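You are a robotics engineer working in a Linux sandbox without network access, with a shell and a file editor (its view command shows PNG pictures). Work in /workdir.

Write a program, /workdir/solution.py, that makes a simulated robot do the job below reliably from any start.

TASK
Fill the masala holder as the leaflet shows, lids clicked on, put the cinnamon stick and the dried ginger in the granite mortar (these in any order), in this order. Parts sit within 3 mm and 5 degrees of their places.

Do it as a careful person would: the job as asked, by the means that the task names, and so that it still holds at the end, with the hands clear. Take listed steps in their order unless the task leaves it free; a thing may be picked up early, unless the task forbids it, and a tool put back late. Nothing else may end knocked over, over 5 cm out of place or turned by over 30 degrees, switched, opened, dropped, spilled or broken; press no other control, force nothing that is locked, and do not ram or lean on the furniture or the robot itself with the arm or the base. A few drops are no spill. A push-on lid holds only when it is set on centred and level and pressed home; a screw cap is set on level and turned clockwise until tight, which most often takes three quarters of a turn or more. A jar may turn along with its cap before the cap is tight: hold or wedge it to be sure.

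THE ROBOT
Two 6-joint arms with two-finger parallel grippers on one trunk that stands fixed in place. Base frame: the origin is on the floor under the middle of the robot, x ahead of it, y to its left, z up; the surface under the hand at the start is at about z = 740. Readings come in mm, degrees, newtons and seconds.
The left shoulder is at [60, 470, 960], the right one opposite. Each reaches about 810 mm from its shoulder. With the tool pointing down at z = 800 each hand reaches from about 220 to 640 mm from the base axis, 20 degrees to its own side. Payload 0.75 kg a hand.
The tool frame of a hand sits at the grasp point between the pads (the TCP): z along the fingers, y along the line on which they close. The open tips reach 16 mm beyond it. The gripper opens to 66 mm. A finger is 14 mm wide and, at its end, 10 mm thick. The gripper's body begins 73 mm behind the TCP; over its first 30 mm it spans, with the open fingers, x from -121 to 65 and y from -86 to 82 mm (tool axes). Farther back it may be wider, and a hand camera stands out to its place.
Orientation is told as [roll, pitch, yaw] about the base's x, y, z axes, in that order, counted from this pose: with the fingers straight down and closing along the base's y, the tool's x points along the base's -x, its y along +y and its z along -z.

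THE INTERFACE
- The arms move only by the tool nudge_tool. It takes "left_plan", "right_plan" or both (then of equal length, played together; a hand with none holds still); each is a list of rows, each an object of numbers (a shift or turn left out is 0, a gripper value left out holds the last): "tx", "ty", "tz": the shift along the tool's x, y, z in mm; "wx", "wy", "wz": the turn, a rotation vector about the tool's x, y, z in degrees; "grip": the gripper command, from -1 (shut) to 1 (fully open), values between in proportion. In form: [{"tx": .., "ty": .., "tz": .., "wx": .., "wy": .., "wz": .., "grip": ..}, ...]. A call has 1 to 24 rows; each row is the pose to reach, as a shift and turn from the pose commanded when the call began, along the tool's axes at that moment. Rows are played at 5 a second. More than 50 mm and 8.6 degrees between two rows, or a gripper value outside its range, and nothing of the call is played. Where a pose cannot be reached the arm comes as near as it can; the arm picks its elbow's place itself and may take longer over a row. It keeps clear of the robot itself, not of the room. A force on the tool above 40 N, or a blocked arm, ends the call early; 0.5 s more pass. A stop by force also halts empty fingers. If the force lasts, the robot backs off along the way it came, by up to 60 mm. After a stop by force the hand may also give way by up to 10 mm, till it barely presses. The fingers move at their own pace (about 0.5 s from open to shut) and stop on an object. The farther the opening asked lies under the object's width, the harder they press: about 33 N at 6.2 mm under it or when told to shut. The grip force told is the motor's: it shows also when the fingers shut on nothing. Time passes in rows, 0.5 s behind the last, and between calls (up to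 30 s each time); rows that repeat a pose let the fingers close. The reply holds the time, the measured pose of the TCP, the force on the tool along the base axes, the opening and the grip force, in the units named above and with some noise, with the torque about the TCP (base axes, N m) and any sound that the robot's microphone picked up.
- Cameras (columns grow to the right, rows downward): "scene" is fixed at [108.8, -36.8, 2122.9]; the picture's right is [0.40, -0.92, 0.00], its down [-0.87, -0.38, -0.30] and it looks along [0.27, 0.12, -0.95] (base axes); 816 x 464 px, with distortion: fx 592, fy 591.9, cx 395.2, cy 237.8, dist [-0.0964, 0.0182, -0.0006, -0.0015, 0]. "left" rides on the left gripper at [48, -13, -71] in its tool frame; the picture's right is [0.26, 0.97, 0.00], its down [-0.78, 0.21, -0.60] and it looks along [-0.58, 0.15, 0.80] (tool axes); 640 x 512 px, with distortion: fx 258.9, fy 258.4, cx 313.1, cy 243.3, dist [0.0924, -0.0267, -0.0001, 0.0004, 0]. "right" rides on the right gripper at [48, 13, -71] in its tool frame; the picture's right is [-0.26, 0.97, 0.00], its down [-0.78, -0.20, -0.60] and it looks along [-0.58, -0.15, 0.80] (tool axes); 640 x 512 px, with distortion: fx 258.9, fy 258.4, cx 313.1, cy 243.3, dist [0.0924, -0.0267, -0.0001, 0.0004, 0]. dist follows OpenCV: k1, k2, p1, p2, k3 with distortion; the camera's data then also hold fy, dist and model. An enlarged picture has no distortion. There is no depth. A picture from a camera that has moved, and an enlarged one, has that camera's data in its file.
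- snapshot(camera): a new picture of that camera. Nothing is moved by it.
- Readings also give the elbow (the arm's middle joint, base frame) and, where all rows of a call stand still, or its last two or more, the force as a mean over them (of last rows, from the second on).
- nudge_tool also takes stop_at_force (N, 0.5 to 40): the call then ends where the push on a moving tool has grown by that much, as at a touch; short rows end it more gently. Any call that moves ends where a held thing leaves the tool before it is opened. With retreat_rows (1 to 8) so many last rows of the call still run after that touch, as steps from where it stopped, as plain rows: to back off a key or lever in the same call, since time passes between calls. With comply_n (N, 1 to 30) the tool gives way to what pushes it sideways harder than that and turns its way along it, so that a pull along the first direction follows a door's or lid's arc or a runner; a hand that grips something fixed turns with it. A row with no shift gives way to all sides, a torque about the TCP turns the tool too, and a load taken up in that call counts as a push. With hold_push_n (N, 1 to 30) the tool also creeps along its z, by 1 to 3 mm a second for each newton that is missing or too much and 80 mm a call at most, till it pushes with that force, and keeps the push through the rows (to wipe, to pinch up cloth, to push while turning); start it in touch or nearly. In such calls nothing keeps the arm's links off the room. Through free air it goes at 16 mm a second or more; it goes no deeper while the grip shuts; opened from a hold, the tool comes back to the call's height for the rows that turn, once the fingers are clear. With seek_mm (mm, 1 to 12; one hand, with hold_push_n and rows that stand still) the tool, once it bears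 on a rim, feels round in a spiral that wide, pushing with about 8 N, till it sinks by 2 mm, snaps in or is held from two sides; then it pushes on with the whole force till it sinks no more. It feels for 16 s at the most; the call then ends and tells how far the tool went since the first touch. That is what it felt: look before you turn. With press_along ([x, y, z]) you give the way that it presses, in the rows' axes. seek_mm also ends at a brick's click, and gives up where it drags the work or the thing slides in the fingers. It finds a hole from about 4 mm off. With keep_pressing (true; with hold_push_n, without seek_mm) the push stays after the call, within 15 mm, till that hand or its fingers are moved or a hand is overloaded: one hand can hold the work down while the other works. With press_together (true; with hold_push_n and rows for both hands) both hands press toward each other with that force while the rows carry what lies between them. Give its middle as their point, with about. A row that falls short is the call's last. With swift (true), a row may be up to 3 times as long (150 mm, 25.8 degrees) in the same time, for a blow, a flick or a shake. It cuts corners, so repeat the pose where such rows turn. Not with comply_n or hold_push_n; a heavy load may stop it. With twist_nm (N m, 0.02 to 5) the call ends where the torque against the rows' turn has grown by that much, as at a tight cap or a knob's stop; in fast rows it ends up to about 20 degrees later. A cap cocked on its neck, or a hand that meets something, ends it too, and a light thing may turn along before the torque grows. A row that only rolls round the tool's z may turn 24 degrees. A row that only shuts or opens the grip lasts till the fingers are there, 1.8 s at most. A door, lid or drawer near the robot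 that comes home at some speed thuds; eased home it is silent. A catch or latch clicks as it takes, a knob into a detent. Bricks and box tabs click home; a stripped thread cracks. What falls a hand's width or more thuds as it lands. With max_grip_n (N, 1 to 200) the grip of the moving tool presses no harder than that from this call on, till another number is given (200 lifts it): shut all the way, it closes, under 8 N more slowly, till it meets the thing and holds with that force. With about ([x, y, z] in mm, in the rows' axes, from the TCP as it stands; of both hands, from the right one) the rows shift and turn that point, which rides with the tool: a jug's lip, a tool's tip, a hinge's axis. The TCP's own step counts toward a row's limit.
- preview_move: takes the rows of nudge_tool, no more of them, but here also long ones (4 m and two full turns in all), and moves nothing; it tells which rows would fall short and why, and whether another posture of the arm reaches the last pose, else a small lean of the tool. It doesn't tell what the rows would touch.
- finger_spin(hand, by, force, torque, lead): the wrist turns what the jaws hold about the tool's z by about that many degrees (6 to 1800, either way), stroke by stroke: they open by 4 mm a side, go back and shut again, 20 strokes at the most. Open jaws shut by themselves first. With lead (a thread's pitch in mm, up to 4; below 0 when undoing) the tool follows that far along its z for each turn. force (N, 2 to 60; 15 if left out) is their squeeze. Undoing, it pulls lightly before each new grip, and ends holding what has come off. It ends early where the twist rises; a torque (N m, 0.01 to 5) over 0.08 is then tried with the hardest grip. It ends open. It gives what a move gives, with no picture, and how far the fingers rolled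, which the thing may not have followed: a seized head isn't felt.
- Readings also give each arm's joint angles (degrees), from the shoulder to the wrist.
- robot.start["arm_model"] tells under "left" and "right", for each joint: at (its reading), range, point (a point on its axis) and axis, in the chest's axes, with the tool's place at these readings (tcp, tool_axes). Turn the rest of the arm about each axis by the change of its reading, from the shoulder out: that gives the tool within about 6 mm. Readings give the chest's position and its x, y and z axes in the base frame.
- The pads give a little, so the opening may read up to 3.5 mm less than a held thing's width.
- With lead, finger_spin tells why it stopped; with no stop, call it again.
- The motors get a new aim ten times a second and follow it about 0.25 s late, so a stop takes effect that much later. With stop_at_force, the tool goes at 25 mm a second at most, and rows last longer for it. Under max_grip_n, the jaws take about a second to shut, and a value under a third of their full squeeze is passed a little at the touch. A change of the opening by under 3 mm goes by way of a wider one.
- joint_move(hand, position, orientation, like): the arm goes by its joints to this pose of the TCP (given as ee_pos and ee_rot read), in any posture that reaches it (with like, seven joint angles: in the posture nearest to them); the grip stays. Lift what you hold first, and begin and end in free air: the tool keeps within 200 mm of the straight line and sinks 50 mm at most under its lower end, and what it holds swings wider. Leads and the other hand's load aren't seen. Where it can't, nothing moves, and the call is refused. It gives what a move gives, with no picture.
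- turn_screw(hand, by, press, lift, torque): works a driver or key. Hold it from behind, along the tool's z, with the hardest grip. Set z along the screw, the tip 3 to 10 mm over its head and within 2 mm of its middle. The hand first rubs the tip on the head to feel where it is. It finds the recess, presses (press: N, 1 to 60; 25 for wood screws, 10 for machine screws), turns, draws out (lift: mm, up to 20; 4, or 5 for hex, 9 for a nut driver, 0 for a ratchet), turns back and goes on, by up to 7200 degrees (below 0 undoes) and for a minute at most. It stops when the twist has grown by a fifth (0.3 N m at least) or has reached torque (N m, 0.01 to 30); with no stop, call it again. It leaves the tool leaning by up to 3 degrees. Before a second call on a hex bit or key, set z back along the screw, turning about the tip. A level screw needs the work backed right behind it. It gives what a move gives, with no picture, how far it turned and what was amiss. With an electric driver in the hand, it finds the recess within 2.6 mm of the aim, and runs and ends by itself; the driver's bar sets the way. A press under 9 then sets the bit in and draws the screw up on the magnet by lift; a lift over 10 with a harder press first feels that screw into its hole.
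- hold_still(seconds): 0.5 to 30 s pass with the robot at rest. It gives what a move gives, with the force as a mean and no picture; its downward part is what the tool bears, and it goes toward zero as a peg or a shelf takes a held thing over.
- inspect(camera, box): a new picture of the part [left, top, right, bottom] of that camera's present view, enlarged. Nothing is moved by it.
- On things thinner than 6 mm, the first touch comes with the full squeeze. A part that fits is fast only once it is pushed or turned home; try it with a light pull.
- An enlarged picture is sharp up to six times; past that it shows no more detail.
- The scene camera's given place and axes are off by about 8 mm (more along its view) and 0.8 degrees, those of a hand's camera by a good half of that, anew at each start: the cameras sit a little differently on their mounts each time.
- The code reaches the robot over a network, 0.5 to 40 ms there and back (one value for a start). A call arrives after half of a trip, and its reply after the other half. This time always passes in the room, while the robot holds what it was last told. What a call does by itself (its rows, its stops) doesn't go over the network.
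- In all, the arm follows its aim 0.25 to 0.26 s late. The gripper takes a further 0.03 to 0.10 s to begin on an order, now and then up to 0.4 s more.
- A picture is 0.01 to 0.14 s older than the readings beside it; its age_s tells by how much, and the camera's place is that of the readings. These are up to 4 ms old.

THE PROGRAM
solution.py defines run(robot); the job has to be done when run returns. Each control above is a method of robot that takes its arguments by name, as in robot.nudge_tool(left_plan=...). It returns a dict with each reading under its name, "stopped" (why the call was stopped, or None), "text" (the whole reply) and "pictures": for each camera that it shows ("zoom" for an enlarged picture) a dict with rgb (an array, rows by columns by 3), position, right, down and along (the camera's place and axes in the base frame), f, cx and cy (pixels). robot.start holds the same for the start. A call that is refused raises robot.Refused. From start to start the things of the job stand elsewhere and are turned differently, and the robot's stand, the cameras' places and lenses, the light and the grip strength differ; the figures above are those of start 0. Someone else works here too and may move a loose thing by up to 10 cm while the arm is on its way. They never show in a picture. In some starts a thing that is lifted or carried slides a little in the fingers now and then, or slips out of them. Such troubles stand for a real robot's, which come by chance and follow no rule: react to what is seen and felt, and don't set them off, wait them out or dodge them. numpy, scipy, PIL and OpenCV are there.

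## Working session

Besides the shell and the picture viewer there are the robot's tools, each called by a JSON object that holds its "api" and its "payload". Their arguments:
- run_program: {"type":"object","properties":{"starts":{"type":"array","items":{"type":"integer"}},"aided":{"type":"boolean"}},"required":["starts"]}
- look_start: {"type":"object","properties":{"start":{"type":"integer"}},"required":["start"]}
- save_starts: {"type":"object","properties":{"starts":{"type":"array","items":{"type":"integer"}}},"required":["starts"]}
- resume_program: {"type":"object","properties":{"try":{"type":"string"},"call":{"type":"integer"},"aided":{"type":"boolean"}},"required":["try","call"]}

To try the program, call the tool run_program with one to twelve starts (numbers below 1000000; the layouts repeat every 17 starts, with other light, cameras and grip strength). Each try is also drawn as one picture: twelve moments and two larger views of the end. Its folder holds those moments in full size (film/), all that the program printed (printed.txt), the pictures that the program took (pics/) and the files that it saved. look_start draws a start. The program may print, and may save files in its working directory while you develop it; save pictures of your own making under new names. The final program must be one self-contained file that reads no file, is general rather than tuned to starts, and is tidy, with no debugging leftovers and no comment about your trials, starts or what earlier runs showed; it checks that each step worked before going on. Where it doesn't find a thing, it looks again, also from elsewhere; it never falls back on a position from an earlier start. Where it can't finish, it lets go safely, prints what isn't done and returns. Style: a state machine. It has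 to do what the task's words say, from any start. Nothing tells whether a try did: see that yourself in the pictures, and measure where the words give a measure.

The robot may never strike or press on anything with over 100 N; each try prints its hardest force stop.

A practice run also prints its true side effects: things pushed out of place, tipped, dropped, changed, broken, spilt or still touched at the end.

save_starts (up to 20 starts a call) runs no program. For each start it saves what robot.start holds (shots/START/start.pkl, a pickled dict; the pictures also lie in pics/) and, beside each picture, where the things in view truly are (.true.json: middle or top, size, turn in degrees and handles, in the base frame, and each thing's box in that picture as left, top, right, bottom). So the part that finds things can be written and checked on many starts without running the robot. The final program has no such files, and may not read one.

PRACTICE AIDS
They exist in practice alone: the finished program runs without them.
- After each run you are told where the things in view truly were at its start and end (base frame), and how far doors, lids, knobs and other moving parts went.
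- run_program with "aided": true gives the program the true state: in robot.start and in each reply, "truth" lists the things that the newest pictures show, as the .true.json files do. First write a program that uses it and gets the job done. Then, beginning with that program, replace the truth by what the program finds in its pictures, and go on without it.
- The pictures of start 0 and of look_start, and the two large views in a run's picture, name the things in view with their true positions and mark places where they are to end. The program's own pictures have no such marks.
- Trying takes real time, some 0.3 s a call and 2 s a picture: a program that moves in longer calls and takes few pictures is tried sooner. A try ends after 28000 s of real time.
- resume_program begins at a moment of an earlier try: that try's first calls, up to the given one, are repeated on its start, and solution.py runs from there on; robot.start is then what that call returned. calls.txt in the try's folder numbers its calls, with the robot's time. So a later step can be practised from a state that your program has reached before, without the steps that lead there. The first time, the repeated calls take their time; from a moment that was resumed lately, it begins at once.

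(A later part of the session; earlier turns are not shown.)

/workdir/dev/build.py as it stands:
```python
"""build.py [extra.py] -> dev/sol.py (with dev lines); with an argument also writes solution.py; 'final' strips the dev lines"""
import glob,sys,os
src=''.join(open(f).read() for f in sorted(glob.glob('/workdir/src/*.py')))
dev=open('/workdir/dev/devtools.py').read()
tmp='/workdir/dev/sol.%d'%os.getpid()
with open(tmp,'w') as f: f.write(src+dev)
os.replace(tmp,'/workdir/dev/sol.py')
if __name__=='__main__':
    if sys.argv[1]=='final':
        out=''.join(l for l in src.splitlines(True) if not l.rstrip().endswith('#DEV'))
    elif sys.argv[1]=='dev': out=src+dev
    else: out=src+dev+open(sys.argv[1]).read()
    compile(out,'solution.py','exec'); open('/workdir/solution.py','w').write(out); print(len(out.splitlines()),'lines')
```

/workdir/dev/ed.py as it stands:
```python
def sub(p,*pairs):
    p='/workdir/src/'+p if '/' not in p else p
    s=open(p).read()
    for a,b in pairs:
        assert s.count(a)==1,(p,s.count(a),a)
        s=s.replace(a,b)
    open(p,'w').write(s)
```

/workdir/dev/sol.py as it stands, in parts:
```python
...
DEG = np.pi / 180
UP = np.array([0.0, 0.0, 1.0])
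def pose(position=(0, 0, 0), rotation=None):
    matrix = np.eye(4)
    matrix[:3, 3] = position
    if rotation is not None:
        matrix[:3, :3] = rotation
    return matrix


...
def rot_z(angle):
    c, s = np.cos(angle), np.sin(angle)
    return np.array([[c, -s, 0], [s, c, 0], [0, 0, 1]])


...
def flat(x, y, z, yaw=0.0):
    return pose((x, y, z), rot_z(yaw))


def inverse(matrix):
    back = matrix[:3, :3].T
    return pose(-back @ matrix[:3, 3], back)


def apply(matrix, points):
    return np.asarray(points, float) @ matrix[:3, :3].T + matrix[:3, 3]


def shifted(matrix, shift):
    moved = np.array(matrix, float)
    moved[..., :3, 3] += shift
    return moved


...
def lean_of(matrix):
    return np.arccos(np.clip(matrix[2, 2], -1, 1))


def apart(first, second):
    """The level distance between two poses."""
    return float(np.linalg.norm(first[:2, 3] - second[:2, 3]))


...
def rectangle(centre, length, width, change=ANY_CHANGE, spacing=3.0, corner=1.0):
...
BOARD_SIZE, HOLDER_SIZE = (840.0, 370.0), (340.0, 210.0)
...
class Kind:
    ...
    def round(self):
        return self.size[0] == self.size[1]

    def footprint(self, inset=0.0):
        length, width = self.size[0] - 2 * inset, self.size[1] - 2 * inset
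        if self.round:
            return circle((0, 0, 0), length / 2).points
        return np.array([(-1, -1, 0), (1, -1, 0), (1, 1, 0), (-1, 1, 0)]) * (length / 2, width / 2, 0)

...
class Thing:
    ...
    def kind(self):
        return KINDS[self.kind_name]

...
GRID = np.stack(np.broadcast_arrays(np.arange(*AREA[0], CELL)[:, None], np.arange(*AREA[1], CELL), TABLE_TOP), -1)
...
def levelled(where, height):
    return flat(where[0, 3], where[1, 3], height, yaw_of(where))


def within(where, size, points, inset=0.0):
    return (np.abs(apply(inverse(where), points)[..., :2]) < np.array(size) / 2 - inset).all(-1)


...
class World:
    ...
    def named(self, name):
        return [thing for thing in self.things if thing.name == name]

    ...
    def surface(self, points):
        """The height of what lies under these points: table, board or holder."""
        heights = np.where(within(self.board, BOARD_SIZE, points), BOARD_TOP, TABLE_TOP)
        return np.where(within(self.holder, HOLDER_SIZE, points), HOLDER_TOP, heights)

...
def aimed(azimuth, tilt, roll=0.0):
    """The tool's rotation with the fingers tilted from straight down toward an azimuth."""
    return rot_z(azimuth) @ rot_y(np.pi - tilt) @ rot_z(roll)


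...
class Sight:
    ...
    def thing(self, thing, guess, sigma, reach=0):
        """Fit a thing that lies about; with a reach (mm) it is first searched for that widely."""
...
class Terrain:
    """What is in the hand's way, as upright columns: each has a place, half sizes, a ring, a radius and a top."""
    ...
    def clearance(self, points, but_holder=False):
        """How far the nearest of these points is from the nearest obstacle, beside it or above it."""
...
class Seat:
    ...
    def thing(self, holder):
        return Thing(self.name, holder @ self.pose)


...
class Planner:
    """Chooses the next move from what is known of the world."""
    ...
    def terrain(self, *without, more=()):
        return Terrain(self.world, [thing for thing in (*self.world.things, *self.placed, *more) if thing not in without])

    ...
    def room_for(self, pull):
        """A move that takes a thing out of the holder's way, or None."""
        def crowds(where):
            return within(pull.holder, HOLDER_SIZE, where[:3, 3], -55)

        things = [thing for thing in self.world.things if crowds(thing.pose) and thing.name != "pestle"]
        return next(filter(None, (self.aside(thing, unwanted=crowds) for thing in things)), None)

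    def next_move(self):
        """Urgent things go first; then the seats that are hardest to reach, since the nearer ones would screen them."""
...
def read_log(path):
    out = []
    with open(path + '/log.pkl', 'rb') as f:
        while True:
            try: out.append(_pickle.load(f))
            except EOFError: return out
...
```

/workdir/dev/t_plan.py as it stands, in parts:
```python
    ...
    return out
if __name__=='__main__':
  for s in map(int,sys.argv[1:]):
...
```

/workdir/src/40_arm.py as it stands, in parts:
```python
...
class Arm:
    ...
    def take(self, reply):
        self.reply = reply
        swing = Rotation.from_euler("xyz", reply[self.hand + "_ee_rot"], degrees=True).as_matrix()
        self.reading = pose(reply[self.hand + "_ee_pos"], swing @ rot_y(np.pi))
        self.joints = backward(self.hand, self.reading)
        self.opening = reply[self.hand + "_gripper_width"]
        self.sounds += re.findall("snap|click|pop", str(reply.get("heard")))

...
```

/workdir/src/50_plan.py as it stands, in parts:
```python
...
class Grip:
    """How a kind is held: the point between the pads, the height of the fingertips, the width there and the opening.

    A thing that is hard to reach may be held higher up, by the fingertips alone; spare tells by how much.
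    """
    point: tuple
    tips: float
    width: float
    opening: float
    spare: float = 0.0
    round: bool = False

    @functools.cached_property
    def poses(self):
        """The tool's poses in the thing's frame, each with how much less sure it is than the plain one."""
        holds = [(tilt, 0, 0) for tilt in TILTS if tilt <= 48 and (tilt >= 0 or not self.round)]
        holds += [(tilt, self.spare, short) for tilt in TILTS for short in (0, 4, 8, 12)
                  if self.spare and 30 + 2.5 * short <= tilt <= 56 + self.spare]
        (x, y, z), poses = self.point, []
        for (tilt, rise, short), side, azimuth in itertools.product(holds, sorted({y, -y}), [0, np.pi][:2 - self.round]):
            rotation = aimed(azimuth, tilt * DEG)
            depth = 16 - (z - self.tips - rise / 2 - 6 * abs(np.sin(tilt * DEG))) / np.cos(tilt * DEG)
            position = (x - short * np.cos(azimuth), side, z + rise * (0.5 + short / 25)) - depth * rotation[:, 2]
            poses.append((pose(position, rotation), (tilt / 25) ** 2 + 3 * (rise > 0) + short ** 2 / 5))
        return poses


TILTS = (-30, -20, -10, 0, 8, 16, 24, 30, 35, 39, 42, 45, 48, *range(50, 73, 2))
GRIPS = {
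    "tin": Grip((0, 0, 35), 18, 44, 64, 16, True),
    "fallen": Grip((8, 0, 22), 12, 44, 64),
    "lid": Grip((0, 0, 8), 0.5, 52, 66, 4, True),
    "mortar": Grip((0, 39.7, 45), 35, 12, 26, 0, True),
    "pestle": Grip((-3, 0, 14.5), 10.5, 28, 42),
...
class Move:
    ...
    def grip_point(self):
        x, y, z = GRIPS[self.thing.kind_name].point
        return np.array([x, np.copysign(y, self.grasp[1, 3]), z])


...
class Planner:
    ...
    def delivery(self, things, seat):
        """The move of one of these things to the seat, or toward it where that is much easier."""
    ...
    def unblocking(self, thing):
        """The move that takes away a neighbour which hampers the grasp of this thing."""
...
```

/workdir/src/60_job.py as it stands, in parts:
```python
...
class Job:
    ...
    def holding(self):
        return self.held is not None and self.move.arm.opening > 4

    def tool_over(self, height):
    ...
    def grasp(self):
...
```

```bash
cd /workdir && grep -n -B12 -A3 "force on the tool" runs/028_start52/out.txt | cut -c1-160 | sed 's/  */ /g' | tail -22; echo; awk '/DROP cinn/{f=1} f' runs/028_start31/out.txt | grep -v STOP | cut -c1-160 | sed 's/  */ /g' | head -50; head -12 runs/028_start31/out.txt | cut -c1-150
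```

```text
198- at [-0.89 -0.03 0.01] dz -0.0 q2 30.9 q5 41.2
199- width 50.1 33.5
200- 514.3 carry
201- DROP lid 8
202- STOP time_s: 518.0 | left_ee_pos: [451.9, 291.0, 811.6] | left_ee_rot: [0.8, -0.5, -16.9] | left_wrist_force: [-0.3, 0.2, 1.2] | left_moment: [-0.02, -0
203-SETBACK Stopped('INJECTED drop in row 8') 
204- 518.0 recover
205- 521.0 carry
206- 523.0 aim
207- in hand [ 0.58 -0.17 0.5 -0.02 0.03 0. ] support 0.03 2 width 57.6
208- 523.0 set_down
209- STOP time_s: 526.4 | left_ee_pos: [459.7, 372.3, 776.8] | left_ee_rot: [0.3, -1.7, -12.4] | left_wrist_force: [-1.1, -0.1, 5.7] | left_moment: [-0.24, 0
210:SETBACK Stopped('stopped in row 3 (left hand): the force on the tool passed its limit at 40 N (the readings are from after the stop); the commanded pose is 
211- 526.4 recover
212- 527.3 put_down
213- 529.0 release

 DROP cinnamon 18
SETBACK Stopped('INJECTED drop in row 18') 
1008.9 recover
1011.9 carry
1015.6 aim
 in hand [-0.08 -0.65 0.72 -0. 0.23 0.11] support 0.15 6 width 20.6
1015.6 set_down
 down [-0.49 -0.19 -0.63] [-1.2, -1.6, 8.5]
1018.0 release
1021.9 survey
 378 holder [ 480.24 -140.94] -87.5 cin(566,-296,766/1) gin(331,-273,746/0)
1026.2 choose
 ginger right to ginger in the mortar tilt 0 effort 2.5 
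1026.2 approach
 found [ 0.51 -0.17 -0.06] lean 0.0 (0.0) yaw -1.0 support 0.86 0.74 44
1038.8 grasp
 found [0.47 1.2 0.5 ] lean 0.0 (0.0) yaw 1.8 support 0.73 0.49 39
 at [-0.06 1.13 -0.52] dz 0.5 q2 23.4 q5 35.6
 width 16.1 23.0
1047.3 carry
1055.2 aim
 in hand [-0.07 -0.01 0.1 -0. 0.15 0.14] support 0.93 28 width 16.1
 holder [ 0.02 -0.6 -1.35 0.18 -0.1 0.06] support 1.00 106
1055.2 set_down
 down [ 0.38 -0.39 0.29] [-0.4, 0.0, 8.8]
1057.7 release
1061.6 check
1061.6 survey
 shows ginger in the mortar 638
 393 holder [ 480.25 -140.93] -87.5 cin(567,-297,766/0)
1066.2 choose
SETBACK Setback('no way is seen to get the cinnamon in the mortar') 
1066.2 recover
1066.2 survey
 shows ginger in the mortar 634
 405 holder [ 480.24 -140.92] -87.5 cin(567,-297,766/0)
1066.2 choose
SETBACK Setback('no way is seen to get the cinnamon in the mortar') 
1066.2 recover
1066.2 survey
 shows ginger in the mortar 637
 417 holder [ 480.25 -140.93] -87.5 cin(567,-297,766/0)
1066.2 choose
SETBACK Setback('no way is seen to get the cinnamon in the mortar') 
1066.2 recover
1066.2 survey
 shows ginger in the mortar 633
 429 holder [ 480.25 -140.93] -87.5 cin(566,-296,766/1)
1066.2 choose
SETBACK Setback('no way is seen to get the cinnamon in the mortar') 
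   0.0 wake
  13.0 survey
    12 holder [ 530.17 -157.59] -87.9 mor(479,-451,746/0) tea(391,277,746/0) clo(563,114,746/0) pep(352,204,746/0) car(438,81,746/0) lid(594,191,746/0
  13.0 calibrate
    fingers [ 2.92 -2.6  -5.01 -0.05  0.12  0.07] support 1.00 118
    left 7 worst 2.1 offsets [ 1.12 -0.97  0.2  -3.37 -0.88 -0.36] base [-6.04  3.74 -0.27 -0.16  0.06  0.  ] mount [ 1.43  0.14  6.19  0.09  0.03 -0.
    fingers [ 1.07 -7.56  5.42  0.16  0.27  0.17] support 0.93 109
    right 6 worst 1.6 offsets [ 0.61  0.07  0.03 -0.19 -1.27  1.15] base [-1.95 -1.45  2.86  0.15  0.07  0.  ] mount [ 7.25  1.87 -5.19 -0.17  0.14  0
 149.8 survey
    43 holder [ 481.76 -140.83] -87.6 mor(479,-451,746/0) tea(391,277,746/0) clo(563,114,746/0) pep(352,204,746/0) car(438,81,746/0) lid(594,191,746/0
 155.4 calibrate
    left 7 worst 1.1 offsets [ 1.15 -0.33 -0.46 -3.29 -0.6  -0.31] base [-7.76  3.99  0.19 -0.1   0.01  0.  ] mount [ 1.68 -0.43  6.02 -0.14  0.01 -0.
```

```bash
cd /workdir && cat > /tmp/e6.py <<'EOF'
from ed import sub
sub('40_arm.py',
('''        self.opening = reply[self.hand + "_gripper_width"]
''','''        self.opening, self.squeeze = reply[self.hand + "_gripper_width"], reply[self.hand + "_finger_force"]
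'''))
sub('60_job.py',
('''        return self.held is not None and self.move.arm.opening > 4
''','''        return self.held is not None and self.move.arm.opening > 4 and self.move.arm.squeeze > 4
'''))
EOF
./py /tmp/e6.py; ./py - <<'EOF'
import build,glob; from sol import *
lo=[]
for r in glob.glob('runs/02[157]*'):
    try: L=[e for e in read_log(r) if e['what']=='move' and e['load']>0 and e['reply'][e['hand']+'_gripper_width']>4]
    except Exception as x: continue
    lo+=[(e['reply'][e['hand']+'_finger_force'],r,e['reply']['time_s']) for e in L]
print(len(lo),sorted(lo)[:5])
EOF
cat > dev/t_moved.py <<'EOF'
"""Monte Carlo: one thing (or the holder) is moved by 50-100 mm when the arm is on its way to it"""
from t_plan import *
def advance(w,done,stop,log):
    """run the plan till stop(move) is true; returns the move or None/'NONE'"""
    for _ in range(45):
        P=Planner(arms,w,done)
        if not P.due: return None
        for w.slack in (0,3,6):
            pull=None if w.slack else P.pull()
            m=P.room_for(pull) or pull if pull else P.next_move()
            if m: break
        else:
            log.append('NONE '+P.due[0].title+str([(t.name,t.pose[:2,3].round().tolist()) for t in w.things if t.name in [s.name for s in P.due]])); return 'NONE'
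        if m is pull: log.append('PULL%s'%(pull.holder-w.holder)[:2,3].round()); w.holder=pull.holder; continue
        if stop(m): return m
        log.append('%s%s %s%.0f/%.0f%s'%('' if m.seat else '>',m.thing.name[:3],m.arm.hand[0].upper(),np.arcsin(-m.grasp[2,0])/DEG,m.effort,'SLACK%d'%w.slack if w.slack else ''))
        m.thing.pose=m.end if m.seat else levelled(m.end,746)
        if m.seat: done.append(m.seat); w.things.remove(m.thing)
    log.append('NONE loop'); return 'NONE'
def fresh(s):
    w=copy.deepcopy(W[s]); w.first_holder=w.holder; w.slack=0; w.room_in_view=np.full(GRID.shape[:2],999.); return w
def reach(p): return min(np.linalg.norm(p[:2]-(60,y)) for y in (470,-470))
def shift(rng): return rot_z(rng.uniform(0,6.3))[:,0]*rng.uniform(50,100)
def things(s,rng):
    w=fresh(s); done=[]; seen=set(); states=[]
    def stop(m):
        if id(m.thing) not in seen:
            seen.add(id(m.thing)); states.append((copy.deepcopy(w),list(done),w.things.index(m.thing)))
        return False
    advance(w,done,stop,[])
    for w0,done0,i in states:
        w=copy.deepcopy(w0); done=list(done0); t=w.things[i]; T=Planner(arms,w,done).terrain(t)
        for _ in range(200):
            new=shifted(t.pose,shift(rng)); foot=apply(levelled(new,741),np.vstack([t.kind.footprint(),[(0,0,0)]]))
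            if T.clearance(foot)>8 and reach(new[:3,3])<730 and foot[:,0].min()>w.board[0,3]-185 and new[1,3]<w.board[1,3]+520 and (t.name!='mortar' or reach(new[:3,3])<640): break
        else: continue
        old=t.pose; t.pose=levelled(new,float(w.surface(new[:3,3]))); log=[]
        n=len(w.named(t.name))
        r=advance(w,done,lambda m:t not in w.things,log)
        bad=r=='NONE' or any('SLACK' in l for l in log)
        print('BAD' if bad else 'ok',s,t.name,old[:2,3].round(),'->',new[:2,3].round(),len(done0),'|'.join(log) if bad else max(int(l.split('/')[1]) for l in log if '/' in l),flush=True)
def holder(s,rng):
    w=fresh(s); T=Terrain(w,w.things); edge=rectangle(np.zeros(3),*HOLDER_SIZE,spacing=12).points-18*UP
    for _ in range(400):
        new=shifted(w.holder,shift(rng))
        if T.clearance(apply(new,edge),True)>3 and within(w.board,BOARD_SIZE,new[:3,3],70) and not any(within(new,HOLDER_SIZE,t.pose[:3,3]) for t in w.things): break
    else: print('no room',s); return
    d=(new-w.holder)[:2,3].round(); w.holder=new; log=[]
    r=advance(w,[],lambda m:False,log)
    print('BAD' if r=='NONE' or any('SLACK' in l for l in log) else 'ok',s,'holder',d,new[:2,3].round(),'|'.join(l for l in log if r=='NONE' or '/' not in l or 'SLACK' in l or int(l.split('/')[1])>11),flush=True)
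if __name__=='__main__':
    rng=np.random.default_rng(int(sys.argv[2]))
    for s in map(int,sys.argv[3:]): globals()[sys.argv[1]](s,rng)
EOF
(./py dev/t_moved.py things 1 0 1 2 3 4 5 6 7 8 9 10 11 12 13 14 15 16 > /tmp/m1.txt 2>&1 &) ; (./py dev/t_moved.py holder 1 0 1 2 3 4 5 6 7 8 9 10 11 12 13 14 15 16 0 1 2 3 4 5 6 7 8 9 10 11 12 13 14 15 16 > /tmp/m2.txt 2>&1 &); sleep 560; cat /tmp/m2.txt; grep -c ok /tmp/m1.txt; grep -v ^ok /tmp/m1.txt
```

```text
2737 [(19.8, 'runs/027_start29', 258.6), (20.1, 'runs/021_start35', 383.3), (20.2, 'runs/021_start35', 387.3), (20.2, 'runs/021_start35', 425.2), (20.2, 'runs/027_start29', 169.6)]
ok 0 holder [-33. -53.] [464.  15.] 
ok 1 holder [ 27. -46.] [523. -76.] >lid L48/14
ok 2 holder [-57. -17.] [388.  52.] >gin L30/23
ok 3 holder [-18. -54.] [479. -30.] >lid L50/19
ok 4 holder [-14.  64.] [446. 128.] >mor R16/12
ok 5 holder [ 88. -14.] [584.  55.] >pep L8/16|PULL[-42.  29.]
ok 6 holder [ 69. -14.] [613.   6.] PULL[-39.  38.]|PULL[-44.  10.]|>tea L42/15|mor R39/12|pes R39/14
38
BAD 0 pestle [ 569. -213.] -> [ 643. -194.] 9 NONE pestle in its slot[('pestle', [643.0, -194.0])]
```

```bash
cd /workdir && grep -B8 -A8 "left the tool" runs/028_start31/out.txt | cut -c1-200 | sed 's/  */ /g'; grep -B3 -A12 "DROP pepper" runs/028_start22/out.txt | cut -c1-200 | sed 's/  */ /g'; sleep 300; cat /tmp/m2.txt | tail -n +8; grep -c ok /tmp/m1.txt; grep -v ^ok /tmp/m1.txt
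```

```text
 898.6 approach
 found [0.45 1.06 0.33] lean 0.1 (0.0) yaw -0.8 support 0.86 0.83 95
 906.7 grasp
 found [ 1. 0.48 -1.32] lean 0.2 (0.1) yaw 0.3 support 0.95 0.94 100
 at [ 0.2 0.63 -0.36] dz 0.4 q2 19.4 q5 33.5
 width 25.0 22.8
 912.2 carry
 STOP time_s: 914.8 | left_ee_pos: [58.8, 151.9, 1096.7] | left_ee_rot: [-0.1, -5.7, -89.9] | left_wrist_force: [0.0, -0.6, -0.2] | left_moment: [0.01, 0.02, 0.0] | left_gripper_width: 66.2 | left_
SETBACK Stopped('stopped in row 9 (right hand): the held thing left the tool; the commanded pose is now the measured one') 
 914.8 recover
 918.8 survey
 333 holder [ 480.24 -140.93] -87.5 sco(368,-428,746/0) cin(311,-42,746/0) gin(331,-273,746/0)
 923.8 choose
 scoop right to scoop in its slot tilt -20 effort 3.0 
 923.8 approach
 found [1.15 0.79 0.18] lean 0.1 (0.0) yaw 0.1 support 0.88 0.88 107
 932.9 grasp
 at [2.21 0.62 1.56] dz -2.6 q2 54.7 q5 53.5
 width 43.1 25.1
 349.0 carry
 DROP pepper 12
 STOP time_s: 353.6 | left_ee_pos: [638.6, 208.3, 847.7] | left_ee_rot: [0.4, -41.7, -57.5] | left_wrist_force: [-0.1, -0.4, 0.6] | left_moment: [0.0, -0.09, 0.04] | left_gripper_width: 49.9 | left
SETBACK Stopped('INJECTED drop in row 12') 
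 353.6 recover
 356.5 carry
 359.7 aim
 in hand [ 1.6 0.59 -0.72 1. 1.59 0.16] support 0.45 77 width 49.9
 359.7 set_down
 down [16.08 -2.91 25.26] [-0.1, -0.3, 16.9]
 363.4 release
 367.3 survey
 104 holder [559.49 86.59] -90.1 mor(444,-177,746/0) clo(563,497,744/11) car(326,298,746/0) pep!(652,301,746/0) lid(498,507,745/7) lid(602,405,746/0) lid(711,365,740/0) lid(367,449,746/0) pes(562,
 374.7 choose
ok 7 holder [10. 92.] [493.  19.] 
ok 8 holder [ 14. -61.] [ 520. -105.] >tea L62/24
ok 9 holder [43. 62.] [489. 134.] >lid L42/12|>mor R24/13
ok 10 holder [-93.  29.] [459.  15.] >pes R0/13
64
BAD 0 pestle [ 569. -213.] -> [ 643. -194.] 9 NONE pestle in its slot[('pestle', [643.0, -194.0])]
```

```bash
cd /workdir && cat > /tmp/e7.py <<'EOF'
from ed import sub
sub('50_plan.py',
('''    A thing that is hard to reach may be held higher up, by the fingertips alone; spare tells by how much.
''','''    A thing that is hard to reach may be held higher up, by the fingertips alone; spare tells by how much.
    One that lies about as long as it is wide may also be held endwise.
'''),
('''    round: bool = False

    @functools.cached_property''','''    round: bool = False
    endwise: bool = False

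    @functools.cached_property'''),
('''(tilt / 25) ** 2 + 3 * (rise > 0) + short ** 2 / 5))
        return poses
''','''(tilt / 25) ** 2 + 3 * (rise > 0) + short ** 2 / 5))
        for tilt, azimuth in itertools.product((0, 16, 30, 42, 50) * self.endwise, (-90, 90)):
            rotation = aimed(azimuth * DEG, tilt * DEG)
            poses.append((pose(z * UP - 22 * rotation[:, 2], rotation), (tilt / 25) ** 2 + 6))
        return poses
'''),
('''"fallen": Grip((8, 0, 22), 12, 44, 64),''','''"fallen": Grip((8, 0, 22), 12, 48, 66, endwise=True),'''),
('''        x, y, z = GRIPS[self.thing.kind_name].point
        return np.array([x, np.copysign(y, self.grasp[1, 3]), z])
''','''        """The point of the thing that is to lie midway between the pads."""
        return apply(self.grasp, apply(inverse(self.grasp), GRIPS[self.thing.kind_name].point) * (1, 0, 1))
'''))
EOF
./py /tmp/e7.py; cat > dev/t_fallen.py <<'EOF'
from t_moved import *
rng=np.random.default_rng(3)
for s,(x,y),yaws in ((5,(652,301),(-4,60,90)),(6,(740,380),(0,45,90,180)),(0,(330,300),(0,90,180))):
  for yaw in yaws:
    w=fresh(s); done=[]; t=min((t for t in w.things if t.kind_name=='tin'),key=lambda t:apart(t.pose,flat(x,y,0)))
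    t.fallen=True; t.pose=flat(x,y,float(w.surface(np.array([x,y,0.]))),yaw*DEG); log=[]
    w.things=[o for o in w.things if o is t or apart(o.pose,t.pose)>60]
    for _ in range(4):
        P=Planner(arms,w,done); seat=[q for q in P.due if q.name==t.name][0]
        m=P.delivery([t],seat) or P.unblocking(t)
        if not m: log.append('NONE'); break
        log.append('%s %s tilt %.0f ends %d eff %.0f -> %s lean %.0f'%(m.thing.name,m.arm.hand,np.arccos(-m.grasp[2,2])/DEG,abs(m.grasp[0,1])>.9,m.effort,m.end[:2,3].round(),lean_of(m.end)/DEG))
        m.thing.pose=m.end
        if m.thing is t and lean_of(m.end)>1: break
    print(s,x,y,yaw,log,flush=True)
EOF
./py dev/t_fallen.py
```

```text
5 652 301 -4 ['pepper left tilt 16 ends 0 eff 9 -> [459. 373.] lean 0', 'pepper left tilt 30 ends 0 eff 4 -> [334. 164.] lean 90']
5 652 301 60 ['pepper left tilt 16 ends 1 eff 15 -> [481. 310.] lean 0', 'pepper left tilt 30 ends 0 eff 5 -> [334. 164.] lean 90']
5 652 301 90 ['pepper left tilt 30 ends 0 eff 13 -> [469. 273.] lean 90']
6 740 380 0 ['tea left tilt 35 ends 0 eff 14 -> [378. 406.] lean 0', 'tea left tilt 30 ends 0 eff 5 -> [388. 111.] lean 90']
6 740 380 45 ['tea left tilt 42 ends 1 eff 20 -> [ 377. -157.] lean 0', 'tea right tilt 30 ends 0 eff 5 -> [ 372. -329.] lean 90']
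6 740 380 90 ['tea left tilt 30 ends 1 eff 18 -> [421. 239.] lean 0', 'tea left tilt 30 ends 0 eff 5 -> [377. 390.] lean 90']
6 740 380 180 ['tea left tilt 35 ends 0 eff 6 -> [354. 345.] lean 78']
0 330 300 0 ['cardamom left tilt 0 ends 0 eff 9 -> [331. 246.] lean 0', 'cardamom left tilt 30 ends 0 eff 5 -> [400. 311.] lean 90']
0 330 300 90 ['cardamom left tilt 10 ends 0 eff 9 -> [432. 311.] lean 78']
0 330 300 180 ['cardamom left tilt 0 ends 0 eff 9 -> [331. 308.] lean 0', 'cardamom left tilt 30 ends 0 eff 5 -> [429. 307.] lean 90']
```

```bash
cd /workdir && pgrep -af t_moved; grep -v ^ok /tmp/m1.txt /tmp/m2.txt | head -20; wc -l /tmp/m1.txt /tmp/m2.txt src/*.py; ls
```

```text
/tmp/m1.txt:BAD 0 pestle [ 569. -213.] -> [ 643. -194.] 9 NONE pestle in its slot[('pestle', [643.0, -194.0])]
/tmp/m2.txt:no room 12
    82 /tmp/m1.txt
    15 /tmp/m2.txt
   107 src/00_geometry.py
   252 src/10_picture.py
   268 src/20_things.py
   348 src/30_survey.py
   307 src/40_arm.py
   103 src/45_sight.py
   469 src/50_plan.py
   518 src/60_job.py
  2469 total
dev
log.pkl
out.txt
pics
py
runs
shots
solution.py
src
start0
```

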